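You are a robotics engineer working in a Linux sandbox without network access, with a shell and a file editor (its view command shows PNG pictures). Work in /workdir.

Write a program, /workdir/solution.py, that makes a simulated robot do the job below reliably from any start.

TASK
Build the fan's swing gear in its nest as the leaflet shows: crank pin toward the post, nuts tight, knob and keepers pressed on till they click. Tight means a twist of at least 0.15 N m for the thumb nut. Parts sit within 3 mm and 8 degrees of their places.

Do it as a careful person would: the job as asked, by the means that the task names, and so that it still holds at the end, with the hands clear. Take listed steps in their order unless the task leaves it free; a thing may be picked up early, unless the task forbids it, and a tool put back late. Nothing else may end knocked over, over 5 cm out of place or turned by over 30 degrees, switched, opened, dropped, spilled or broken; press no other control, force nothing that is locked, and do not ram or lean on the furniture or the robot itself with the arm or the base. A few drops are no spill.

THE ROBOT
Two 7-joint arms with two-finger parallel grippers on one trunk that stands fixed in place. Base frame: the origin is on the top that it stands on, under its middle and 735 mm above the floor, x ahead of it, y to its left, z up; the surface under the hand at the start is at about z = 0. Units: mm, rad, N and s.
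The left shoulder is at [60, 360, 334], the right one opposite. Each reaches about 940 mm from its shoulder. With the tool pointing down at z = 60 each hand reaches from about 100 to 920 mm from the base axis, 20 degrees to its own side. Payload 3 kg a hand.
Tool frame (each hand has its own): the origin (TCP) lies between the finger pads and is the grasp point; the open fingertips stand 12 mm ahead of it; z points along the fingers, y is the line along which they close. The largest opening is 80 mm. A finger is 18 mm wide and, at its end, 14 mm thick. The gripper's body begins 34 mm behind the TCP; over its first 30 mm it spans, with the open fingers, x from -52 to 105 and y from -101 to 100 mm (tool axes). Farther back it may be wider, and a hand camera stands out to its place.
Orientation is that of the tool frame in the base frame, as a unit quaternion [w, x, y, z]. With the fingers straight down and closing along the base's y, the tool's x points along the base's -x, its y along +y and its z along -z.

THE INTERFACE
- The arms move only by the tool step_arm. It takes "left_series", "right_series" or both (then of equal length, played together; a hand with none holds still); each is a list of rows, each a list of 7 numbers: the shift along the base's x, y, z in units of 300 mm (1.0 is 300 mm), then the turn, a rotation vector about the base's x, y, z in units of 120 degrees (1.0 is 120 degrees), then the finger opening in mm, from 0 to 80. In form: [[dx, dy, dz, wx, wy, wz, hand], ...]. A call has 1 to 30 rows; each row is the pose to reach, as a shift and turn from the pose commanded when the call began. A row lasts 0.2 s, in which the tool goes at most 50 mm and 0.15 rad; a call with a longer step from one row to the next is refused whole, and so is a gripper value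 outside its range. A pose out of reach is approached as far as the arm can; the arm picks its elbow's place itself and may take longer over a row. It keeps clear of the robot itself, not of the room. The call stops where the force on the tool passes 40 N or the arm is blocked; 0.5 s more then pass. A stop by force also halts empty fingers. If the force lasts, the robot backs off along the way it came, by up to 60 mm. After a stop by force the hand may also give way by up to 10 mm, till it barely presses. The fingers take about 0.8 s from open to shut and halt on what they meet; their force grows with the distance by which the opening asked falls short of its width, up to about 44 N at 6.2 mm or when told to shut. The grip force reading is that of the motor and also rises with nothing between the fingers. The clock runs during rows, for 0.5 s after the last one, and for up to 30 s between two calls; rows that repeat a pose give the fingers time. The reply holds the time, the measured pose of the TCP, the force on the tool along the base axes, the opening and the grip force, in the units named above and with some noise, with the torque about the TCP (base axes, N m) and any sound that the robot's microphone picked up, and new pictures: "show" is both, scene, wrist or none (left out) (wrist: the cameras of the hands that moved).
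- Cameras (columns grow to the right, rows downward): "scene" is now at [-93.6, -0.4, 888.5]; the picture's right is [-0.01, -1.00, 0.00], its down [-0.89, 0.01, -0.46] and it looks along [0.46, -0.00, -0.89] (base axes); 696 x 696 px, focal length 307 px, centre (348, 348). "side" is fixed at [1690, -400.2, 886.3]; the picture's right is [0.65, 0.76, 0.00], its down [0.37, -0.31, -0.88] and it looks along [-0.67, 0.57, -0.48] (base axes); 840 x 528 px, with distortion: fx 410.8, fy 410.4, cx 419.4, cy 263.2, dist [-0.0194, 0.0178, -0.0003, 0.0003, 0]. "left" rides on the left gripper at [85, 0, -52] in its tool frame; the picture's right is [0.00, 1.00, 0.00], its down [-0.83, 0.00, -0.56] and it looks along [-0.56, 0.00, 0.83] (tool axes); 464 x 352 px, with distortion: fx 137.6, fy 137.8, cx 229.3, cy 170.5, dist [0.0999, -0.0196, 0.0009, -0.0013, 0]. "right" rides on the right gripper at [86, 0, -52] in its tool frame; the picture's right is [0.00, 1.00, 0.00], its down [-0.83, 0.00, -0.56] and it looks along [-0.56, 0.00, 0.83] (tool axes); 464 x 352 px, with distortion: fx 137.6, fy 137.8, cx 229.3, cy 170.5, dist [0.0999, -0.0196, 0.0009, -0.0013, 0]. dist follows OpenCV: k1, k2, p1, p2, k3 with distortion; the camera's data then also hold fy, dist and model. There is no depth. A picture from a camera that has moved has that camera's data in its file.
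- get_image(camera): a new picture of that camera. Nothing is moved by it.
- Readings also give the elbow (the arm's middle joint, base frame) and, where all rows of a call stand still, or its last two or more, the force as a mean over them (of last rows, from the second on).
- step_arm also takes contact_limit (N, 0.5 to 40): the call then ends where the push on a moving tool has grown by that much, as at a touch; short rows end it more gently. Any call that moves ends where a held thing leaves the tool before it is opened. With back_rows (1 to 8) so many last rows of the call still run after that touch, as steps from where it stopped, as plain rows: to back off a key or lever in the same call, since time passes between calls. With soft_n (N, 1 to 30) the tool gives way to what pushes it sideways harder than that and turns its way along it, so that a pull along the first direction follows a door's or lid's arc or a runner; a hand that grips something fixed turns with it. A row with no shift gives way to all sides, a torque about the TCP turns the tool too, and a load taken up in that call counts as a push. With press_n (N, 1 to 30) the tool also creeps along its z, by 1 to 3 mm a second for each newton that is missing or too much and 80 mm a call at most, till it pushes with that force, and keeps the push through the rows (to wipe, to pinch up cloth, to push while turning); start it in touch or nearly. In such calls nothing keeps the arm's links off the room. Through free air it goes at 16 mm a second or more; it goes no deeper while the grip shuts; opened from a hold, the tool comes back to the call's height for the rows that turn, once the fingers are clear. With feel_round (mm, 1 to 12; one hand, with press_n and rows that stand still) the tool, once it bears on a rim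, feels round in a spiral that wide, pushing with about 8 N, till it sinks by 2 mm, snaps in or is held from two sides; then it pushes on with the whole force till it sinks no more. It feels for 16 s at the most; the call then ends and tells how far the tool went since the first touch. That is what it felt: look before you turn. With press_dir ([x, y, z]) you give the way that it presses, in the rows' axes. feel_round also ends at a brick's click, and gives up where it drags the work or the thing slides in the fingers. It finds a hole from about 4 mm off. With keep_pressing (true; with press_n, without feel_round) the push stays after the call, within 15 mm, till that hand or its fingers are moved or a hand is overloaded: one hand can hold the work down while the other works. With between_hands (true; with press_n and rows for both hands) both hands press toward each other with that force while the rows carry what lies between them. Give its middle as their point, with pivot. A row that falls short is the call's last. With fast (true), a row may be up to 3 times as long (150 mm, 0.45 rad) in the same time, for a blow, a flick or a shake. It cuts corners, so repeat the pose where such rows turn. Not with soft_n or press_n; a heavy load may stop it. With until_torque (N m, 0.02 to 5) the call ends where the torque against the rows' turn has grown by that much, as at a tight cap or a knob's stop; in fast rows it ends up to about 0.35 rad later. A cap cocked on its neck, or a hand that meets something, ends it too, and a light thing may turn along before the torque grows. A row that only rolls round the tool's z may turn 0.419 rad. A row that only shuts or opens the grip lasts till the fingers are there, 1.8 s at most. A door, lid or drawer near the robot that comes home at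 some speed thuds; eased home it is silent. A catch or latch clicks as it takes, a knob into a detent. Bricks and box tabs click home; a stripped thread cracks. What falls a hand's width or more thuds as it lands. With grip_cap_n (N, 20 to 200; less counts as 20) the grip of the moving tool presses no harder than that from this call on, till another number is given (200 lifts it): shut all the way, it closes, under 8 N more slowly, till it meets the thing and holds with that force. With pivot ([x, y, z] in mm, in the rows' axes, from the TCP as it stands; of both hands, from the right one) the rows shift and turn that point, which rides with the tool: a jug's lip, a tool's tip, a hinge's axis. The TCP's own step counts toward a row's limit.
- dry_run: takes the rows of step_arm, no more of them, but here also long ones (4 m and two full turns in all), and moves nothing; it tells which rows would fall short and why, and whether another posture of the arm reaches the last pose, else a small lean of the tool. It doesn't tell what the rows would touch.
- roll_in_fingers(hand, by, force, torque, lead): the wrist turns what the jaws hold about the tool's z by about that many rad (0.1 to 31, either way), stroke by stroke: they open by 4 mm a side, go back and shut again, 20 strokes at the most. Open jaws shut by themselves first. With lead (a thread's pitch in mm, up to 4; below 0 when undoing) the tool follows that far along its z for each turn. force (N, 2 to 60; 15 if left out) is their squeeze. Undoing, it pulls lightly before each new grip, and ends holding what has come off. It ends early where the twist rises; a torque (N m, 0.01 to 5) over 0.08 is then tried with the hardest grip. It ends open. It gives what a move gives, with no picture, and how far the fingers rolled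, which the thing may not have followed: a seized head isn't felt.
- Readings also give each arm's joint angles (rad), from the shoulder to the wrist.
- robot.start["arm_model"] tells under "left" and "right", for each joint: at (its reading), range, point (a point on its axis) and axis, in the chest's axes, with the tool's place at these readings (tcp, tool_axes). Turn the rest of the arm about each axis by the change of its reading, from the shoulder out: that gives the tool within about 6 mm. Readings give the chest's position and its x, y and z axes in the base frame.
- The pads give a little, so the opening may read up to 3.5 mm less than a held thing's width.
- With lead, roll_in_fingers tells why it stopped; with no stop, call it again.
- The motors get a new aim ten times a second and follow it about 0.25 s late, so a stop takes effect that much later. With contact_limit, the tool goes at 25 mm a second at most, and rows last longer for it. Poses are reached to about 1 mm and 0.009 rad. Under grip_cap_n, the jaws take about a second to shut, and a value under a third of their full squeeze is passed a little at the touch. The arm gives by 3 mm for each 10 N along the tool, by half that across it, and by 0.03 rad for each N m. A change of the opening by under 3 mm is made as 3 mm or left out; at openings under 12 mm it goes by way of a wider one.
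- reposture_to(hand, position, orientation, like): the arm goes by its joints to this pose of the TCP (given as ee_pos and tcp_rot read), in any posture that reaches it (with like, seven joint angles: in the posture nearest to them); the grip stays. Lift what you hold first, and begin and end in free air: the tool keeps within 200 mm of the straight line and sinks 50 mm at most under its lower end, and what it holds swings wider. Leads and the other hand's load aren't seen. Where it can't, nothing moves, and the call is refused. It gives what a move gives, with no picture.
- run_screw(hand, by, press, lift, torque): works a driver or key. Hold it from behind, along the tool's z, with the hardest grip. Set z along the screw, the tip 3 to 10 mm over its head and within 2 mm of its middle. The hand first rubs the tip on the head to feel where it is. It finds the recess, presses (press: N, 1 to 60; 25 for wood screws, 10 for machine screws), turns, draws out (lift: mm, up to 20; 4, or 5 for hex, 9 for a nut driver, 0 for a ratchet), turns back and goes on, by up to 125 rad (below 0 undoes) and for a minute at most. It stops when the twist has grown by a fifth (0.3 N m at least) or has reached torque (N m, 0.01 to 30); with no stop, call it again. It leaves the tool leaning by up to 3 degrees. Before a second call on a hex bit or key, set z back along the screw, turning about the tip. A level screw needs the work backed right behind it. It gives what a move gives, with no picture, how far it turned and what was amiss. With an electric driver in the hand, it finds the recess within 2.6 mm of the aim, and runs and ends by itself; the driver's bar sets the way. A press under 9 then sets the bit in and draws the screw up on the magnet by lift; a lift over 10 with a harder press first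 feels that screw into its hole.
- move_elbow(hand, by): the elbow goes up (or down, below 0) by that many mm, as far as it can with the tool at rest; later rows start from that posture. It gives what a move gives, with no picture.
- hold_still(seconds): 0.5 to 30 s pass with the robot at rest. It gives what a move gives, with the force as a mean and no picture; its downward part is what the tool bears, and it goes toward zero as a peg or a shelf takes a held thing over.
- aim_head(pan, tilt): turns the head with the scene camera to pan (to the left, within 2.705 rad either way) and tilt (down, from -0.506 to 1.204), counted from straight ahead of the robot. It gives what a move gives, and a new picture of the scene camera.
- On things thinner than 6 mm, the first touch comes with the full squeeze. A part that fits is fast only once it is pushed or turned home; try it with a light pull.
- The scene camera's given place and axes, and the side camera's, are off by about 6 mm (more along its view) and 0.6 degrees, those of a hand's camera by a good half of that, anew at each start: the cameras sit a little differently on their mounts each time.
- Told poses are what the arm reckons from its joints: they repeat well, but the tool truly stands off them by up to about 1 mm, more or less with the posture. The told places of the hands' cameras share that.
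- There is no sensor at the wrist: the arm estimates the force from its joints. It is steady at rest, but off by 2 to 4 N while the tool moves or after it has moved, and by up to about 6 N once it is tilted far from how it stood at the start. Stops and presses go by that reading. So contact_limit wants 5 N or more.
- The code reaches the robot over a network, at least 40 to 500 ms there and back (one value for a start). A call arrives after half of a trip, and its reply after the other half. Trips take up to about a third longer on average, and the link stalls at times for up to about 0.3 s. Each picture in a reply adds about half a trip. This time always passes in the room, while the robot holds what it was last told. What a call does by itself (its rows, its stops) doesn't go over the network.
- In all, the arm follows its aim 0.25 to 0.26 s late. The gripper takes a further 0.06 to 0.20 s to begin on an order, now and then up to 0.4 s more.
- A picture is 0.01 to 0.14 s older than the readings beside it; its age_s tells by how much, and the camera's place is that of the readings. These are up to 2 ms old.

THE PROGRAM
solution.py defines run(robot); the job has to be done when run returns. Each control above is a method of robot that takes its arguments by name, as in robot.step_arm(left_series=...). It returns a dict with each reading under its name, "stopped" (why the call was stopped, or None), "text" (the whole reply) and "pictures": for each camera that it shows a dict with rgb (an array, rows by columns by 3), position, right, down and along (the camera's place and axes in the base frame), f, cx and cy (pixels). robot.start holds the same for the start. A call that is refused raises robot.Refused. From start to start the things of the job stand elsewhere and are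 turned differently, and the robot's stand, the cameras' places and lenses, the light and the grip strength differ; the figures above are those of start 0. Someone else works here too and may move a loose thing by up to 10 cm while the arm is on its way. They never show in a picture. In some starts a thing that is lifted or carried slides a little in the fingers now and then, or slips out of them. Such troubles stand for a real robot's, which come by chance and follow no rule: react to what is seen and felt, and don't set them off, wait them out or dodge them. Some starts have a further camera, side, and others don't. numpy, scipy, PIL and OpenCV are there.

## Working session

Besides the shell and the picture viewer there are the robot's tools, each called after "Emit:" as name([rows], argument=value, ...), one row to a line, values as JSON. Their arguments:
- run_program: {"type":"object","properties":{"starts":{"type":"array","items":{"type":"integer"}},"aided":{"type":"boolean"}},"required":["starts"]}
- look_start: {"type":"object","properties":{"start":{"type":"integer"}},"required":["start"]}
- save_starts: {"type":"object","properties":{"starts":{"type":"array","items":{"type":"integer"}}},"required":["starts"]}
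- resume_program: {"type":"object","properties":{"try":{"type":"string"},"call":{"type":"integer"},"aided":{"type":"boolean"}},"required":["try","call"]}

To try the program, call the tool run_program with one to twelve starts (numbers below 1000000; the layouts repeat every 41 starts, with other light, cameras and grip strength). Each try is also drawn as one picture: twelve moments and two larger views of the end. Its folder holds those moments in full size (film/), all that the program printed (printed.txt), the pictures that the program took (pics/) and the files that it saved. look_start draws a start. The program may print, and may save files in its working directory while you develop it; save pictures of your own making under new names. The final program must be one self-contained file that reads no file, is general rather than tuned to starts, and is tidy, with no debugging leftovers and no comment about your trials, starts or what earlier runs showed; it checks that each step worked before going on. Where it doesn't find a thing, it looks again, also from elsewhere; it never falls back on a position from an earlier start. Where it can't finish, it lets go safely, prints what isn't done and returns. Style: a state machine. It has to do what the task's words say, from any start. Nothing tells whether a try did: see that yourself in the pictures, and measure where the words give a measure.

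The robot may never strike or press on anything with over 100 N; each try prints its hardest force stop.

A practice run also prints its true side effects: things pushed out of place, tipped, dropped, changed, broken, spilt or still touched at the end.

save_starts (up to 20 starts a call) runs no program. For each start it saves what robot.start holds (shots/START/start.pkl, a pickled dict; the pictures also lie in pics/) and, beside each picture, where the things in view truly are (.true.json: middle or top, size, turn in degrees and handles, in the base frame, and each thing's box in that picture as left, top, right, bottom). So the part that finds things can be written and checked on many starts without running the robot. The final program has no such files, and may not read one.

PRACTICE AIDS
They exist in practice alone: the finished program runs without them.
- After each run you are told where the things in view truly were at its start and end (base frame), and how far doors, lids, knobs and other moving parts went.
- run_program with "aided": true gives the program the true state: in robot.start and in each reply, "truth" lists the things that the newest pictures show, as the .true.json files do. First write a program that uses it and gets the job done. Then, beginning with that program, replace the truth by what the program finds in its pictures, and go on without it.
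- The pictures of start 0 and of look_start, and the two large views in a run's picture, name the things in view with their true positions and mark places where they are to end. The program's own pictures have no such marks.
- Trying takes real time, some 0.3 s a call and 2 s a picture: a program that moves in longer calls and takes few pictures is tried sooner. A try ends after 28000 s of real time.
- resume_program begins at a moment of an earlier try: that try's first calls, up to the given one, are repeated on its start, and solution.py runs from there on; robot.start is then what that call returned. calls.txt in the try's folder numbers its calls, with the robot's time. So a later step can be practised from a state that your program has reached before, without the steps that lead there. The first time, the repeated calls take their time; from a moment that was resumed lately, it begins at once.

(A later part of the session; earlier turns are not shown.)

```bash
cd /workdir; sed -n 1130,1600p solution.py
```

```text
        return [body for body in (self.case, *self.fixtures(), *self.loose, *self.fitted) if body not in but]

    def seat_for(self, kind):
        """The next free seat for a kind of part."""
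        return next(self.case.pose @ seat for wanted, seat in STEPS[len(self.fitted):] if wanted is kind)

    def ground(self, points):
        """The height of the board or table under some points."""
        on_board = (np.abs(self.board.inv()(points)[..., :2]) < (160, 420)).all(-1)
        return self.board.p[2] - BOARD_TOP * ~on_board

    def height_of(self, body):
        """How far a body is above the ground."""
        return (body.points[:, 2] - self.ground(body.points)).min()

    def by_the_edge(self, body):
        return np.ptp(self.ground(body.points)) > 0

    def crowding(self, tool, opening, bodies, margin):
        """A cost for how near the hand comes to things on its way down to a pose; None if it would touch."""
        points = tool(hand_points(opening))
        points = points[points[:, 2] < SAFE_HEIGHT]
        if not len(points):
            return 0.0
        if min(Body(BOARD, self.board).distance(points).min(), points[:, 2].min() - self.board.p[2] + BOARD_TOP) < 0.8:
            return None
        bodies = sorted(bodies, key=lambda body: np.linalg.norm(body.centre - tool.p))
        bodies += [Body(BOARD_SIDES, self.board), self.leaflet()]
        if any(body.gap(points[::3], 2) < LEAST_GAP for body in bodies[:5]):
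            return None
        swept = np.vstack([points + UP * up for up in (0, 5, 10, 16, 23, 31, 40, 50)])
        swept = swept[swept[:, 2] < SAFE_HEIGHT]
        gaps = vec(*[body.gap(swept if isinstance(body, Part) else points, 10) for body in bodies])
        return None if gaps.min() < LEAST_GAP else 1.5 * ((1 - gaps / 10) ** 2).sum() + 3 * max(margin - gaps.min(), 0)

    def travel(self, hand, posture):
        self.active = hand
        self.arms[hand].travel(posture)

    def hover(self, point, yaws, above, opening):
        """Brings the handiest hand, fingers down, to some way above a point. Returns its pose at the point."""
        def reach(option):
            found = self.arms[option[0]].posture_for(option[1], SAFE_HEIGHT + FINGERTIP - point[2])
            return found and (found[0], (*option, found[1]))

        found = cheapest([(0.4 * (hand != self.active) + unhandiness(hand, yaw), (hand, tool_pose(point, yaw)))
                          for hand, yaw in product(HANDS, yaws)], reach)
        if found is None:
            raise Trouble(f'no hand reaches {point.round()}')
        hand, tool, posture = found[1]
        self.travel(hand, posture)
        self.arms[hand].set_opening(opening)
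        self.arms[hand].come_down(tool, above, contact_limit=12)
        return tool

    def photo(self, hand):
        data = self.robot.get_image(camera=hand)['pictures'][hand]
        return Picture(data, self.lenses[hand], self.arms[hand].width)

    def viewpoint(self, hand, point, distance, yaw, lean, sight):
        """The tool pose from which the camera sees a point at the angle `sight` from the fingers' direction."""
        tool = tool_pose((0, 0, 0), yaw, lean)
        target = self.lenses[hand].on_tool.p + distance * vec(-np.sin(sight), 0, np.cos(sight))
        return tool.shifted(point - tool(target))

    def clears(self, tool):
        """Whether the open hand stays well above everything near it."""
        points = tool(hand_points(80)[::3])
        for body in self.things():
            near = np.linalg.norm((points - body.centre)[:, :2], axis=1) < body.shape.radius + 20
            if (points[near, 2] < body.points[:, 2].max() + 15).any():
                return False
        return True

    def look_at(self, point, distance, slant, sight=SIGHT, floor=SAFE_HEIGHT, hands=HANDS, yaw=None, unlike=()):
        """Takes a picture of a point at a slant from the vertical, from another side than some earlier ones."""
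        others = [body for body in self.things() + self.scenery() if body.distance(point) > 6]
        others.append(Body(BOARD, self.board))
        options = []
        for hand, heading, lean, farther in product(hands, VIEW_HEADINGS, VIEW_LEANS, range(0, 200, 15)):
            tool = self.viewpoint(hand, point, distance + farther, heading, lean, sight)
            eye = tool(self.lenses[hand].on_tool.p)
            cost = 2 * abs(sight - lean - slant) + farther / 50 + 0.6 * (hand != self.active)
            cost += unhandiness(hand, heading) if yaw is None else 2 * abs(wrap(heading - yaw))
            for earlier in unlike:
                cost += 4 * max(0, 0.9 - angle_between(unit(eye - point), unit(earlier.camera.p - point)))
            if tool(hand_corners(80))[:, 2].min() >= floor:
                options.append((cost, (hand, tool, eye)))

        def reach(option):
            hand, tool, eye = option
            rise = max(SAFE_HEIGHT - tool(hand_corners(80))[:, 2].min(), 0)
            found = self.clears(tool) and self.arms[hand].posture_for(tool, rise)
            if found:
                hidden = any(body.hides(point[None] - 3 * UP, eye)[0] for body in others)
                return found[0] + 3 * hidden, (hand, found[1], tool)

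        found = cheapest(options, reach)
        if found is None:
            raise NoView(f'no view of {point.round()}')
        hand, posture, tool = found[1]
        self.travel(hand, posture)
        arm = self.arms[hand]
        if arm.opening < 70 or np.linalg.norm(arm.aim.p - tool.p) > 3:
            arm.come_down(tool, 0, opening=80, slack=40)
        return self.photo(hand)

    # -- the case, and the cameras' errors

    def find_case(self, picture):
        """Searches a picture from high above for the case. Returns whether it is there."""
        shifts, found = lattice(130, 220, 0, 3.5), []
        for yaw in rad([-12, -6, 0, 6, 12]):
            case = Body(CASE, Pose(self.board.p, rot_z(yaw)))
            scores = picture.edge_match(case, shifts, every=8)
            found.append((scores.max(), case.pose.shifted(shifts[scores.argmax()])))
        pose, support = fit_body(Body(CASE, max(found, key=lambda f: f[0])[1]), [picture], (4, 4, 0, 0, 0, 0.06))
        if support > 0.4:
            self.board = self.case.pose = pose
        return support > 0.4

    def bare_board(self, picture):
        """The chroma of the board round the case."""
        pixels = picture.project(self.board(lattice(130, 200, 0, 8)))
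        return picture.chroma[picture.indices(pixels)][picture.shows(pixels)]

    def calibrate(self, pictures):
        """Finds the case's place and each camera's error from pictures taken all round the case."""
        slopes, shifts, offsets = [], lattice(12, 12, 16, 2), []
        for picture in pictures:
            offsets.append(shifts[picture.edge_match(self.case, shifts, self.fixtures(), 5).argmax()])
            by_lens = [-picture.told.R * (picture.lens is lens) for lens in self.lenses.values()]
            slopes.append(np.hstack([np.eye(3), *by_lens]))
        prior = np.diag(1 / vec(10, 10, 0.5, 4, 4, 8, 4, 4, 8))
        x = np.linalg.lstsq(np.vstack(slopes + [prior]), np.concatenate(offsets + [np.zeros(9)]), rcond=None)[0]
        self.board = self.case.pose = self.case.pose.shifted(x[:3])
        for lens, shift in zip(self.lenses.values(), x[3:].reshape(2, 3)):
            lens.correction = lens.correction.shifted(shift)

        def place(x, picture, index):
            first = 6 + 6 * list(self.lenses.values()).index(picture.lens)
            camera = picture.told.shifted(x[18 + 3 * index:][:3]) @ picture.lens.correction @ nudge(x[first:first + 6])
            return camera.inv() @ self.case.pose @ nudge(x)

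        views = [(picture, *picture.visible_edges(self.case, self.fixtures()), partial(place, picture=picture, index=i))
                 for i, picture in enumerate(pictures)]
        spread = [2, 2, 0.5, 0, 0, 0.02] + [2, 2, 3, 0.007, 0.007, 0.007] * 2 + [0.25] * 3 * len(pictures)
        x, support = fit_edges(views, spread, (3, 2.5, 2, 1.5, 1.5, 1.5))
        self.board = self.case.pose = self.case.pose @ nudge(x)
        for lens, error in zip(self.lenses.values(), x[6:18].reshape(2, 6)):
            lens.correction = lens.correction @ nudge(error)
            lens.board_chroma = np.median(np.vstack(
                [self.bare_board(picture) for picture in pictures if picture.lens is lens]), 0)
        return support


# ---------------------------------------------------------------- finding a part and how it lies

Fit = namedtuple('Fit', 'score pose contrast support')
LOOKALIKES = {'grey': ('grey', 'green', 'blue', 'brass', 'any')}


def disc(radius):
    return cv2.getStructuringElement(cv2.MORPH_ELLIPSE, (2 * int(radius) + 1,) * 2)


def spread_directions(step):
    """Rotations that point z all over the sphere, about a step apart."""
    return [rot_z(heading) @ rot_y(tilt) for tilt in np.linspace(0, np.pi, round(np.pi / step) + 1)
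            for heading in np.linspace(0, 2 * np.pi, max(round(2 * np.pi * np.sin(tilt) / step), 1), endpoint=False)]


class Search:
    """The search for one kind of part among all that is known to stand on the table."""

    MARGIN = 120

    def __init__(self, cell, kind):
        self.cell, self.kind = cell, kind
        self.known = cell.things() + cell.scenery()
        self.tint, self.padded_tint = lru_cache(self.tint), lru_cache(self.padded_tint)

    def tint(self, picture):
        """The picture in the part's colour; NaN where something known could look the same."""
        colours = LOOKALIKES.get(self.kind.colour, (self.kind.colour, 'any'))
        unsure = picture.silhouette(*[body for body in self.cell.things() if body.colour in colours], holes=False)
        unsure |= picture.shadow_of([body for body in self.cell.scenery() if body.colour in colours])
        unsure = cv2.dilate(unsure, disc(2)) | ~picture.usable
        if self.kind.colour != 'grey':
            unsure |= picture.rgb[..., 1] > 245
        return np.where(unsure, np.nan, picture.tint(self.kind.colour))

    # -- where

    def patches(self, picture, points, cell_size):
        """For a level grid of points, how much of a patch of the part's colour and size lies there."""
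        pixels = picture.project(points)
        tint = self.tint(picture)[picture.indices(pixels)]
        tint[TABLE.distance(self.cell.board.inv()(points)) > 0] = np.nan
        filled = np.nan_to_num(tint, nan=1.0)
        patches = cv2.morphologyEx(filled, cv2.MORPH_TOPHAT, disc((0.8 * self.kind.girth + 4) / cell_size))
        middle, around = (cv2.GaussianBlur(patches * np.isfinite(tint), (0, 0), share * self.kind.girth / cell_size)
                          for share in (0.3, 1.0))
        return middle - around

    def level_grid(self, middle, size, cell_size):
        grid = lattice(size, size, 0, cell_size)
        return (middle + grid).reshape(round(len(grid) ** 0.5), -1, 3)

    def sightings(self, picture):
        """Places where a picture may show the part, each with a score."""
        eye = picture.camera.p
        points = self.level_grid(eye * (1, 1, 0) + UP * (self.cell.board.p[2] + 5), 280, 2)
        score = self.patches(picture, points, 2) * ramp(np.linalg.norm(points - eye, axis=-1), 520, 200)
        peaks = (score == ndimage.maximum_filter(score, int(self.kind.shape.radius) + 5)) & (score > 0.12)
        return list(zip(score[peaks], points[peaks]))

    def meeting_point(self, pictures, near):
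        """The point near a guess at which all pictures show a patch like the part, and its score."""
        found, size = [], 30 + self.kind.shape.radius
        for height in self.cell.ground(near) + np.arange(5, 75, 7):
            points = self.level_grid(near * (1, 1, 0) + UP * height, size + self.kind.girth, size / 30)
            score = np.min([self.patches(picture, points, size / 30) for picture in pictures], 0)
            score *= ramp(np.linalg.norm((points - near)[..., :2], axis=-1), size + 10, 0) ** 0.5 * (1 - height / 200)
            found.append((score.max(), points.reshape(-1, 3)[score.argmax()]))
            if len(pictures) == 1:
                break
        return max(found, key=lambda pair: pair[0])

    # -- how it lies

    def padded_tint(self, picture):
        return np.pad(np.nan_to_num(self.tint(picture), nan=0.4), self.MARGIN, constant_values=0.4)

    def contrasts(self, picture, part, shifts):
        """For each shift, how much more of the part's colour lies inside its outline than just outside."""
        inside = picture.silhouette(part)
        if not inside.any():
            return np.zeros(len(shifts))
        x, y, w, h = cv2.boundingRect(inside)
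        inside = np.pad(inside[y:y + h, x:x + w], 5)
        ring = cv2.dilate(inside, disc(3 + (w + h > 70))) - inside
        moves = picture.project(part.centre + shifts) - picture.project(part.centre)
        reach = int(min(np.abs(moves).max() + 2, self.MARGIN - 5))
        x, y = x + self.MARGIN - 5 - reach, y + self.MARGIN - 5 - reach
        window = self.padded_tint(picture)[y:y + h + 10 + 2 * reach, x:x + w + 10 + 2 * reach]
        scores = cv2.matchTemplate(window, np.float32(inside / inside.sum() - ring / ring.sum()), cv2.TM_CCORR)
        return ndimage.map_coordinates(scores, (moves + reach).T[::-1], order=1)

    def shifted_best(self, pictures, pose, shifts):
        part = Part(self.kind, pose)
        scores = np.mean([self.contrasts(picture, part, shifts) for picture in pictures], 0)
        sunk = self.cell.ground(part.centre + shifts) - part.points[:, 2].min() - shifts[:, 2]
        scores -= 0.03 * np.maximum(sunk - 2 - BOARD_TOP * self.cell.by_the_edge(part), 0)
        return scores.max(), pose.shifted(shifts[scores.argmax()])

    def climb(self, pictures, pose, turns):
        """Turns and shifts the part for as long as its outline fits better."""
        radius = self.kind.shape.radius
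        best = self.shifted_best(pictures, pose, lattice(6, 6, 6, 1) * (radius + 25) / 50)
        for turn in turns:
            for _ in range(3):
                score, pose = best
                for axis, side in product(pose.R.T[:2 + (self.kind.fits is not None)], SIDES):
                    tried = best[1].turned(rot_vec(axis * side * turn), best[1](self.kind.shape.centre))
                    best = max(best, self.shifted_best(pictures, tried, lattice(3, 3, 3, 1) * (radius + 25) / 60),
                               key=lambda pair: pair[0])
                if best[0] < score + 0.004:
                    break
        return best

    def rough_poses(self, pictures, point):
        """Poses whose outline fits: the best upright one, and the best few that lie otherwise."""
        kind, shape = self.kind, self.kind.shape
        rolls = rad(np.arange(0, 360, 20)) if kind.sides else [0.0]
        shifts = lattice(6, 6, 4, 1) * (shape.radius + 12) / 10
        turns = [tilt @ rot_z(roll) for tilt in spread_directions(rad(45 if kind.sides else 22.5)) for roll in rolls]
        found = [self.shifted_best(pictures, Pose(point - R @ shape.centre, R), shifts) for R in turns]
        upright = max(found[:len(rolls)], key=lambda pair: pair[0])[1]
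        starts = []
        for _, pose in sorted(found, key=lambda pair: -pair[0]):
            if len(starts) < 4 and all(abs(pose.axis @ other.axis) < 0.88 for other in starts):
                starts.append(pose)
        poses = [self.climb(pictures, upright, [])[1]]
        poses += [self.climb(pictures, pose, rad([12, 6, 3]))[1] for pose in starts]
        flips = [np.eye(3), rot_y(np.pi)] + [rot_z(np.pi), rot_z(np.pi) @ rot_y(np.pi)] * bool(kind.sides)
        return [pose @ Pose().turned(flip, shape.centre) for pose in poses for flip in flips]

    def edge_evidence(self, pictures, pose, shifts):
        scores = [picture.edge_match(Part(self.kind, pose), shifts, self.known) for picture in pictures]
        return np.mean(scores, 0) / len(self.kind.shape.creases[0])

    def polished(self, pictures, pose, tilt=0.08):
        """Fits the edges, starting from a rough pose."""
        kind, nowhere = self.kind, np.zeros((1, 3))
        shifts = lattice(3, 3, 3, 1) * (kind.shape.radius + 40) / 70
        pose = pose.shifted(shifts[self.edge_evidence(pictures, pose, shifts).argmax()])
        turn = 0.08 * (kind.fits is not None or (tilt == 0 and abs(pose.axis[2]) < 0.99))
        pose, support = fit_body(Part(kind, pose), pictures, (1.5, 1.5, 1.5, tilt, tilt, turn), self.known,
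                                 pose.R if tilt else np.eye(3))
        colour = self.shifted_best(pictures, pose, nowhere)[0]
        edges = self.edge_evidence(pictures, pose, nowhere)[0]
        return Fit(colour + 2 * edges + self.likelihood(Part(kind, pose), tilt == 0), pose, colour, support)

    def likelihood(self, part, resting):
        """A part is likely to rest on the ground, and cannot lie in it."""
        if self.cell.by_the_edge(part):
            return 0.12 * resting
        gap = self.cell.height_of(part)
        return 0.3 * resting * ramp(gap, 4.5, 3) - 0.3 * ramp(gap, -1.3, -3)

    def resting_poses(self, fits):
        """The poses to be expected near those that were fitted: level, lying on the ground, or in the part's holder."""
        parts = [Part(self.kind, fit.pose) for fit in fits]
        poses = [part.pose.turned(rot_vec(np.cross(part.pose.axis, UP)), part.centre)
                 for part in parts if angle_between(part.pose.axis, UP) < rad(20)][:1]
        if self.kind is NUT:
            poses += [pose @ NUT.flip.raised(4) for pose in poses]
        for part in parts[:3]:
            pose = part.laid_down()
            if angle_between(pose.axis, part.pose.axis) < rad(12) and pose.axis[2] < 0.95:
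                poses.append(pose)
        if self.kind in CAPS:
            turns = [np.eye(3), rot_y(np.pi), *(rot_z(rad(np.arange(0, 360, 20))) @ ALONG_X)]
            poses += [Pose(parts[0].centre - R @ self.kind.shape.centre, R) for R in turns]
        if self.kind.home is not None:
            holder = Part(self.kind, self.cell.board @ self.kind.home)
            poses += [holder.pose] * bool(holder.distance(parts[0].centre) < 10)
        return [Pose(pose.p, rot_z(pose.yaw)) if pose.axis[2] > 0.9 else pose for pose in poses]

    def with_pin_found(self, pictures, pose):
        """The crank turned about its axis till its pin meets the pictures."""
        pin, shifts = Shape(CRANK.shape.solids[-1]), lattice(0.5, 0.5, 0.5, 0.5)
        poses = [pose @ Pose(R=rot_z(turn)) for turn in rad(np.arange(0, 360, 6))]
        return max(poses, key=lambda turned: sum(
            picture.edge_match(Body(pin, turned), shifts, [Part(CRANK, turned)]) for picture in pictures).max())

    def with_bore_found(self, pictures, pose):
        """A cap turned end for end, if need be, so that its bore lies where the pictures show a dark spot."""
        votes = 0.0
        for picture, (z, side) in product(pictures, ((0, -1), (self.kind.height, 1))):
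            facing = side * pose.axis @ unit(picture.camera.p - pose(z * UP))
            if facing > 0.3:
                middle, rim = (picture.brightness(pose(circle(radius, z * UP)[0])) for radius in (1.2, 5))
                votes += side * facing * (middle / rim - 0.6)
        return pose if votes >= 0 else pose @ self.kind.flip

    def best_fit(self, pictures, point):
        """How the part most likely lies near a point."""
        fits = [self.polished(pictures, pose) for pose in self.rough_poses(pictures, point)]
        fits.sort(key=lambda fit: -fit.score)
        resting = [self.polished(pictures, pose, 0) for pose in self.resting_poses(fits)]
        fit = max(fits[:1] + resting, key=lambda fit: fit.score)
        if self.kind is CRANK:
            fit = self.polished(pictures, self.with_pin_found(pictures, fit.pose), 0.03 * (fit.pose.axis[2] < 0.9999))
        if self.kind in CAPS:
            fit = fit._replace(pose=self.with_bore_found(pictures, fit.pose))
        if self.kind.two_ended and fit.pose.axis[2] < 0:
            fit = fit._replace(pose=fit.pose @ self.kind.flip)
        return fit


# ---------------------------------------------------------------- keeping a map of the loose parts

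# Large parts come first, so that no small one is seen in a corner of them.
SEARCH_ORDER = [LID, CRANK, SHAFT, LINK, SPINDLE, IDLER, WORM_GEAR, NUT, AXLE, KEEPER, KNOB, SPRING]
NEAR_SPOTS = [(70, 330), (70, 120), (70, -180), (70, -380), (-130, -170), (-130, -400)]
FAR_SPOTS = [(0, -560), (-280, -130), (-280, 130), (-130, 100), (-130, 330), (0, 470)]
# Thin, shiny parts show less of their colour.
LEAST_CONTRAST = {SPRING: 0.27, SPINDLE: 0.35, AXLE: 0.35, SHAFT: 0.4}


class Scout:
    """Finds the parts that are not on the map, and checks those that are."""

    def __init__(self, cell):
        self.cell = cell
        self.random = np.random.default_rng(0)

    def missing(self):
        wanted = Counter(kind for kind, _ in STEPS)
        wanted.subtract(part.kind for part in self.cell.loose + self.cell.fitted)
        return [kind for kind in SEARCH_ORDER for _ in range(wanted[kind])]

    def close_up(self, kind, point, earlier, yaw=None):
        """One more picture of a place, with the hand above any part whose place is not known."""
        floor = max([LOOK_HEIGHT] + [BOARD_TOP + 15 + other.height for other in self.missing()])
        distance = max(80, 2.2 * kind.shape.radius + 30)
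        slant = rad(45 if earlier else 10)
        return self.cell.look_at(point, distance, slant, CLOSE_SIGHT, floor, yaw=yaw, unlike=earlier)

    def near(self, part):
        """Where a part is, as close pictures show it within some mm of its place on the map, and how clearly."""
        pictures, others = [], self.cell.things(part)
        shifts, spread = lattice(3, 3, 8, 1) + 4 * UP, (1, 1, 1, 0.03, 0.03, 0.03 * (part.kind.fits is not None))
        for _ in range(3):
            pictures.append(self.close_up(part.kind, part.centre, pictures))
            if len(pictures) > 1:
                shift = shifts[sum(picture.edge_match(part, shifts, others, 2) for picture in pictures).argmax()]
                fits = [fit_body(Part(part.kind, pose), pictures, spread, others, reaches=(2.5, 2, 1.5, 1.5))
                        for pose in (part.pose, part.pose.shifted(shift))]
                pose, support = fits[int(fits[1][1] > fits[0][1] + 0.03)]
                found = Part(part.kind, pose)
                if support > 0.3 and found.lies_at(part.pose):
                    break
        return found, support

    def settled(self, part):
        """A part that all but lies on the ground is laid on it. A round one that has fallen has its y made level."""
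        if part.pose.axis[2] < 0.95 and angle_between(part.laid_down().axis, part.pose.axis) < rad(6):
            part.pose = part.laid_down()
        if part.kind.fits is None and abs(part.pose.axis[2]) < 0.999:
            part.pose = part.pose @ Pose(R=rot_z(np.arctan2(part.pose.R[2, 1], part.pose.R[2, 0])))
        gap = self.cell.height_of(part)
        if abs(gap) < 2.5:
            part.pose = part.pose.raised(-gap)
        return part

    def inspect(self, kind, point):
        """Looks closely at a place, and maps the part if it is there. Returns whether it is.

        A cap looks much the same from all sides, so it always gets a third look, end on if it lies.
        """
        search, pictures, yaw = Search(self.cell, kind), [], None
        for _ in range(3):
            pictures.append(self.close_up(kind, point, pictures, yaw))
            score, point = search.meeting_point(pictures[-2:], point)
            if score < 0.1:
                return False
            if len(pictures) > 1:
                fit = search.best_fit(pictures, point)
                if kind in CAPS and len(pictures) < 3:
                    x, y, z = fit.pose.axis * np.copysign(1, fit.pose.axis[0])
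                    yaw = np.arctan2(y, x) if abs(z) < 0.7 else None
                elif fit.contrast > LEAST_CONTRAST.get(kind, 0.5) and fit.support > 0.35 and fit.score > 0.75:
                    self.cell.loose.append(self.settled(Part(kind, fit.pose)))
                    return True
        return False

    def follow_up(self, kind, views, rejected):
        """Inspects the likeliest places at which some pictures show a kind of part."""
        search, tries = Search(self.cell, kind), 0
        sightings = [seen for view in views for seen in search.sightings(view)]
        for _, point in sorted(sightings, key=lambda seen: -seen[0]):
            if tries < 3 and all(np.linalg.norm(point - old) > 30 for old in rejected):
                tries += 1
                try:
                    if self.inspect(kind, point):
                        return
                except NoView:
                    pass
                rejected.append(point)

    def survey(self, around=None):
        """Looks over the table in widening rounds till no part is missing, first round a point if one is given."""
        cell, rejected = self.cell, defaultdict(list)
        rounds = [[cell.board((*spot, 0)) for spot in spots] for spots in (NEAR_SPOTS, FAR_SPOTS, NEAR_SPOTS)]
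        if around is not None:
            rounds.insert(0, [vec(*around[:2], cell.board.p[2])])
        for spots in rounds:
            if self.missing():
                views = [cell.look_at(spot + self.random.normal(0, 10, 3) * (1, 1, 0), 150, rad(28)) for spot in spots]
                for kind in self.missing():
                    self.follow_up(kind, views, rejected[kind])


# ---------------------------------------------------------------- choosing a grip

HEADINGS = rad(np.arange(0, 360, 10))
LEANS = rad(np.arange(-180, 180, 7.5))
# How far beside and ahead of the TCP the grip point lies, how far it is moved up the part, and what that costs.
```

```bash
cd /workdir; sed -n 1600,1925p solution.py
```

```text
# How far beside and ahead of the TCP the grip point lies, how far it is moved up the part, and what that costs.
PLAIN_HOLDS = [(0, 6, 0, 0.0), (0, 3, 0, 0.3), (0, 8.5, 0, 0.6), (0, 7, 4, 1.2)]
FACE_HOLDS = [(0, 6, 0, 1.5), (0, 10, 0, 2.0), (0, 14, 0, 3.0)]
EDGE_HOLDS = list(product((-7.5, -4, 0, 4, 7.5), (3, 7, 10.5), (0, 3, 9), [0.5]))
DETOUR, DRAG, CLEARING, SPARE, RISKY = 2.0, 8.0, 4.0, 2.0, 4.5
MOST_DROP, TOUCH_GAP = 8.0, 3.2


class Grip:
    """The tool's pose in a part's frame. twin is the grip with which a round part goes down just the same."""

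    def __init__(self, pose, width, cost, twin=None):
        self.pose, self.width, self.cost, self.twin = pose, width, cost, twin or self
        self.wide, self.narrow = round(min(width + 11, 80)), round(max(width + 6, 13))


# A part is picked with a hand and a grip, and goes to its seat or down on the board for a new grip.
Plan = namedtuple('Plan', 'part hand grip opening pick_posture goal place_posture to_seat risk')


def grips_across(kind, holds):
    places = [(kind.grip, kind.width, 0)] + [(z * UP, width, SPARE) for z, width in kind.spare]
    for (point, width, extra), lean, (aside, ahead, up, cost) in product(places, LEANS, holds):
        tool = tool_pose(point + up * np.sign(np.cos(lean)) * UP, 0, lean)
        yield Grip(tool @ Pose((aside, 0, -ahead)), width, cost + extra)


def grips_on_faces(kind, holds):
    """The grips on the two ends of a round part."""
    for side, (aside, ahead, up, cost) in product(SIDES, holds):
        if kind.fits is None and kind.height < 70 and not up:
            tool = Pose(kind.shape.centre, rot_vec(vec(side * np.pi / 2, 0, 0)))
            yield Grip(tool @ Pose((aside, 0, -ahead)), kind.height, cost)


@lru_cache(None)
def plain_grips(kind):
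    return [*grips_across(kind, PLAIN_HOLDS), *filter(partial(bite, kind), grips_on_faces(kind, FACE_HOLDS))]


@lru_cache(None)
def edge_grips(kind):
    """Grips for tight places, which hold a part with only an edge or a corner of the pads."""
    grips = [*grips_across(kind, EDGE_HOLDS), *grips_on_faces(kind, EDGE_HOLDS)]
    return [grip for grip in (drawn_back(kind, grip, (0, 0, 0)) for grip in grips) if grip.cost < np.inf]


def from_all_sides(kind, grips):
    """Yields the grips turned round a part and, if its ends are alike, end for end."""
    for grip, heading in product(grips, HEADINGS if kind.sides is None else rad(kind.sides)):
        twin = grip if kind.fits is None else None
        turned = Grip(grip.pose.turned(rot_z(heading), kind.grip), grip.width, grip.cost, twin)
        yield turned
        if kind.two_ended:
            yield Grip(kind.flip @ turned.pose, grip.width, grip.cost, turned.twin)


def bite(kind, grip):
    """How long the patch is in which the pads lie on the part; 0 if it keeps to their very rims."""
    pad = lattice(9, 0, 9, 0.5)
    points = pad + (0, grip.width / 2 - 0.4, FINGERTIP - 9)
    touching = pad[(kind.shape.distance(grip.pose([points, points * (1, -1, 1)])) < 0).all(0)]
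    return np.linalg.norm(np.ptp(touching, axis=0)) if (np.abs(touching).max(1) <= 7).any() else 0.0


@lru_cache(None)
def drawn_back(kind, grip, shift):
    """A grip moved by a shift in the tool's frame, with a cost for the hold that this loses."""
    moved = Grip(grip.pose @ Pose(shift), grip.width, 0)
    hold = bite(kind, moved)
    moved.cost = grip.cost + 0.5 + 8 / hold if hold > 3 else np.inf
    return moved


def attitude(hand, tool):
    """A first guess at how awkward a tool pose is; infinite for one that is out of the question."""
    upright, roll = -tool.R[2, 2], abs(tool.R[2, 1])
    if upright < 0.375 or roll > 0.5:
        return np.inf
    return 2.2 * np.arccos(min(upright, 1)) + 3 * roll + unhandiness(hand, tool_yaw(tool))


class Planner:
    """Searches the hands, and the ways to grip a part, for the move with the most room."""

    def __init__(self, cell, part, shunned=(), others=None):
        self.cell, self.part, self.kind, self.shunned = cell, part, part.kind, shunned
        self.others = others or cell.things(part)
        self.picking, self.grips = lru_cache(None)(self.picking), lru_cache(None)(self.grips)

    def off_the_ground(self, grip):
        """A grip, raised if the fingers would meet the ground."""
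        tool = self.part.pose @ grip.pose
        tips = tool(fingertips(grip.wide))
        lack = (self.cell.ground(tips) + 1 - tips[:, 2]).max()
        if lack < 0.15:
            return grip
        upward = tool.R[2] * (1, 0, 1)
        shift = (lack * upward / (upward @ upward)).round(1)
        twin = drawn_back(self.kind, grip.twin, tuple(shift))
        return Grip(grip.pose @ Pose(shift), grip.width, twin.cost, twin)

    def may_do(self, grip):
        """A quick test that the hand stays off the ground and the robot's feet."""
        tool = self.part.pose @ grip.pose
        corners = tool(hand_corners(grip.narrow))
        return (grip.cost < np.inf and (corners[:, 2] > self.cell.ground(corners)).all()
                and foot_gap(tool(HAND_SPHERES), RADII[HAND_FROM:]) > LEAST_ROOM)

    def grips(self, choice):
        """The grips of a choice that are worth a closer look."""
        grips = (grip for grip in from_all_sides(self.kind, choice(self.kind))
                 if attitude('left', self.part.pose @ grip.pose) < np.inf)
        if choice is plain_grips:
            grips = map(self.off_the_ground, grips)
        return sorted(filter(self.may_do, grips), key=lambda grip: grip.cost)

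    def access(self, hand, grip, pose, opening, bodies, margin=0.0):
        """The cost of having the hand on a part at a pose, and the posture above it; None if it cannot be."""
        tool = pose @ grip.pose
        crowding = self.cell.crowding(tool, opening, bodies, margin)
        if crowding is None:
            return None
        lowest = min(tool(hand_points(opening))[:, 2].min(), Part(self.kind, pose).points[:, 2].min())
        found = self.cell.arms[hand].posture_for(tool, SAFE_HEIGHT - lowest)
        return found and (crowding + 0.5 * found[0], found[1])

    def failures(self, hand, tool):
        """A cost for the picks like this one that were tried before."""
        offsets = [np.linalg.norm(tool.p - old.p) for old_hand, old in self.shunned
                   if hand == old_hand and np.trace(tool.R @ old.R.T) > 2.75]
        return sum(2 * (offset < 30) + 2 * ramp(offset, 6, 2) for offset in offsets)

    def picking(self, hand, grip):
        """The cost of taking the part with a grip, the opening for that and the posture above it; or None."""
        def reach(opening):
            found = self.access(hand, grip, self.part.pose, opening, self.others + [self.part], 2.5)
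            return found and (found[0], (opening, found[1]))

        found = cheapest([(0, grip.wide), (1.5, grip.narrow)], reach)
        if found:
            eye = (self.part.pose @ grip.pose).raised(20)(self.cell.lenses[hand].on_tool.p)
            return found[0] + 1.5 * any(body.hides(self.part.centre[None], eye)[0] for body in self.others), found[1]

    def can_pick(self, choice, most=RISKY):
        """Whether some grip of a choice takes the part at less than a cost."""
        found = (self.picking(hand, grip) for grip, hand in product(self.grips(choice), HANDS))
        return any(pick and pick[0] < most for pick in found)

    def placing(self, hand, grip, goals):
        """The best of some (cost, pose of the part): its cost, the pose and the posture above it; or None."""
        def reach(pose):
            found = self.access(hand, grip, pose, grip.narrow, self.others)
            return found and (found[0], (pose, found[1]))
        return cheapest([(cost + attitude(hand, pose @ grip.pose), pose) for cost, pose in goals], reach)

    def search(self, choice, goals, to_seat):
        """The best plan with its cost, or None. goals(grip) lists (cost, pose of the part)."""
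        goals = lru_cache(None)(goals)

        @lru_cache(None)
        def least(hand, grip):
            return min((cost + attitude(hand, pose @ grip.pose) for cost, pose in goals(grip)), default=np.inf)

        @lru_cache(None)
        def placing(hand, grip):
            return self.placing(hand, grip, goals(grip))

        def complete(option):
            hand, grip = option
            start = self.picking(hand, grip)
            end = start and placing(hand, grip.twin)
            if end:
                goal = end[1][0] @ grip.twin.pose @ grip.pose.inv()
                risk = start[0] + self.failures(hand, self.part.pose @ grip.pose)
                plan = Plan(self.part, hand, grip, *start[1], goal, end[1][1], to_seat, risk)
                return start[0] + end[0] - least(hand, grip.twin), plan

        options = []
        for hand, grip in product(HANDS, self.grips(choice)):
            tool = self.part.pose @ grip.pose
            cost = attitude(hand, tool) + grip.cost + 0.1 * (hand != self.cell.active)
            if cost < np.inf:
                options.append((cost + self.failures(hand, tool) + least(hand, grip.twin), (hand, grip)))
        return cheapest(options, complete)

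    def to_seat(self):
        """A plan to fit the part. One that can stand is gripped from above, and a nut right along its axis."""
        slant = rad(1 if self.kind is NUT else 50 if self.kind.tilt == 0 else 180)
        turns = HEADINGS if self.kind.fits is None else rad(self.kind.fits)
        goals = [(0.0, self.cell.seat_for(self.kind) @ Pose(R=rot_z(turn))) for turn in turns]
        return self.search(plain_grips, lambda grip: goals if angle_between(grip.pose.axis, -UP) <= slant else [], True)

    def goals_at(self, spot, grip):
        """The ways to put the part down at a spot, the cheaper the nearer they are to how it should rest.

        One that cannot stand is easiest to take up again with its top toward the robot.
        """
        goals = []
        for lean in rad(np.arange(-60, 61, 7.5)):
            tool = tool_pose((0, 0, 0), 0, lean)
            part = Part(self.kind, tool @ grip.pose.inv())
            bottom = part.points[:, 2].min()
            drop = max(bottom - tool(hand_corners(grip.narrow))[:, 2].min() + 1.2, 0)
            pose = part.pose.shifted(spot - part.centre * (1, 1, 0) + UP * (drop - bottom))
            tilt = np.arccos(np.clip(abs(pose.axis[2]) if self.kind.two_ended else pose.axis[2], -1, 1))
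            if drop < MOST_DROP:
                cost = DETOUR + 10 * abs(tilt - self.kind.tilt) + 0.4 * drop
                goals += [(cost, pose.turned(rot_z(turn), spot)) for turn in HEADINGS[::3]]
        return [(cost + self.kind.tilt * (1 + pose.axis[0]), pose) for cost, pose in goals]

    def can_be_fitted_from(self, spot):
        """Whether a part that cannot stand could go to its seat from where it would lie at a spot."""
        lying = Part(self.kind, Pose(R=rot_y(-self.kind.tilt)))
        lying.pose = lying.laid_down()
        lying.pose = lying.pose.shifted(spot - (*lying.centre[:2], lying.points[:, 2].min()))
        return Planner(self.cell, lying, others=self.others).to_seat() is not None

    def open_spots(self):
        """Yields places on the board with much room round them, far enough apart to be worth trying each."""
        points = self.cell.board(lattice(130, 300, 0, 10))
        room = np.min([body.distance(points + 4 * UP) for body in self.others], 0)
        from_foot = np.hypot(points[:, 0] - SHOULDER[0], np.abs(points[:, 1]) + SHOULDER[1])
        from_edge = 160 - np.abs(points[:, 0] - self.cell.board.p[0])
        cost = np.linalg.norm(points - self.part.centre, axis=1) / 20 - np.minimum(from_foot, 320) / 5
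        cost -= np.minimum(room, 60) + np.minimum(from_edge, 60) / 2
        spots = []
        for point in points[cost.argsort()]:
            if len(spots) < 12 and all(np.linalg.norm(point - spot) > 70 for spot in spots):
                spots.append(point)
                if self.kind.tilt == 0 or self.can_be_fitted_from(point):
                    yield point

    def to_open_board(self, choice):
        """A plan to put the part down so that it can be gripped in a better way."""
        spots = islice(self.open_spots(), 2 * self.can_pick(choice, np.inf))
        return best_of(self.search(choice, partial(self.goals_at, spot), False) for spot in spots)

    def put_aside(self, plan):
        """A plan under way, changed so that the part goes down on the board."""
        for spot in self.open_spots():
            found = self.placing(plan.hand, plan.grip, self.goals_at(spot, plan.grip))
            if found:
                return plan._replace(goal=found[1][0], place_posture=found[1][1], to_seat=False)
        raise Trouble(f'no room to put the {self.kind.name} down')

    def touches(self):
        """The ways to hold the shut fingertips just over the part's top, as (cost, (hand, grip))."""
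        part, size = self.part, self.kind.shape.radius
        top = vec(*part.centre[:2], part.points[:, 2].max() - 0.6) + lattice(size, size, 0, 1)
        top = top[part.distance(top) < 0]
        wanted = part.centre + lattice(1, 1, 0, 1) * 0.6 * size
        spots = top[np.unique(np.linalg.norm(top - wanted[:, None], axis=-1).argmin(1))] if len(top) else []
        touches = []
        for spot, yaw, lean, hand in product(spots, HEADINGS[::2], rad(np.arange(-30, 51, 10)), HANDS):
            tool = tool_pose((0, 0, 0), yaw, lean)
            tool = tool.shifted(spot + TOUCH_GAP * UP - tool((-9 * np.sign(lean), 0, FINGERTIP)))
            cost = attitude(hand, tool) + self.failures(hand, tool) + np.linalg.norm(spot - part.centre) / size
            touches.append((cost, (hand, Grip(part.pose.inv() @ tool, 0, 0))))
        return touches

    def free_run(self, way):
        """The poses through which the part can slide in a direction, at steps of 5 mm."""
        cell, poses = self.cell, []
        level = cell.ground(self.part.centre)
        for distance in range(5, 115, 5):
            moved = Part(self.kind, self.part.pose.shifted(distance * way))
            solid = moved.centre + np.linspace(0, 1, 6)[:, None, None] * (moved.points - moved.centre)
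            gap = min(body.distance(solid).min() for body in self.others + cell.scenery())
            if gap < 0 or (cell.ground(solid) != level).any() or TABLE.distance(cell.board.inv()(solid)).max() > 0:
                break
            poses.append(moved.pose)
        return poses

    def slides(self):
        """Yields (cost, poses on the way) for the ways to slide the part. One that would roll should go lengthwise."""
        axis = self.part.pose.axis
        rolls = self.kind.fits is None and abs(axis[2]) < 0.5
        for way in rot_z(np.arctan2(axis[1], axis[0]) + HEADINGS[::3])[:, :, 0]:
            run = self.free_run(way)
            for steps in {min(len(run), most) for most in (7, 12, 22)} - {0, 1}:
                yield DRAG + rolls * (12 - 8 * (way @ axis) ** 2) + abs(steps - 9) / 6, run[:steps]

    def drag(self):
        """A plan to draw the part over the ground to where it can be gripped."""
        touches = self.touches()

        @lru_cache(None)
        def start(hand, grip):
            return self.access(hand, grip, self.part.pose, 0, self.others + [self.part], 2.5)

        def stroke(poses, option):
            hand, grip = option
            blocked = (self.cell.crowding(pose @ grip.pose, 0, self.others, 0) is None for pose in poses)
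            if not start(hand, grip) or any(blocked):
                return None
            risk, posture = start(hand, grip)
            end = self.access(hand, grip, poses[-1], 0, self.others)
            return end and (risk + end[0], Plan(self.part, hand, grip, 0, posture, poses[-1], None, False, risk))

        def complete(poses):
            moved = Planner(self.cell, Part(self.kind, poses[-1]), others=self.others)
            found = cheapest(touches, partial(stroke, poses), patience=20)
            return found if found and moved.can_pick(plain_grips) else None

        return cheapest(self.slides(), complete, patience=2)

    def make_room(self):
        """A plan to put down elsewhere a loose part that keeps the hand from this one."""
        cell = self.cell
        gaps = {other: other.distance(self.part.points).min() for other in cell.loose if other is not self.part}
        for other in sorted(gaps, key=gaps.get)[:3]:
            if Planner(cell, self.part, others=cell.things(self.part, other)).can_pick(plain_grips):
                found = Planner(cell, other, self.shunned).to_open_board(plain_grips)
                if found:
                    return found[0] + CLEARING, found[1]
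        return None


def best_plan(planners, second_try):
    """The best plan for any of some parts, with its cost; None if there is none.

    A part goes straight to its seat unless that is risky, or awkward at a second try.
    """
    found = best_of(planner.to_seat() for planner in planners)
    if found is None or found[1].risk > RISKY or second_try and found[0] > 5:
```

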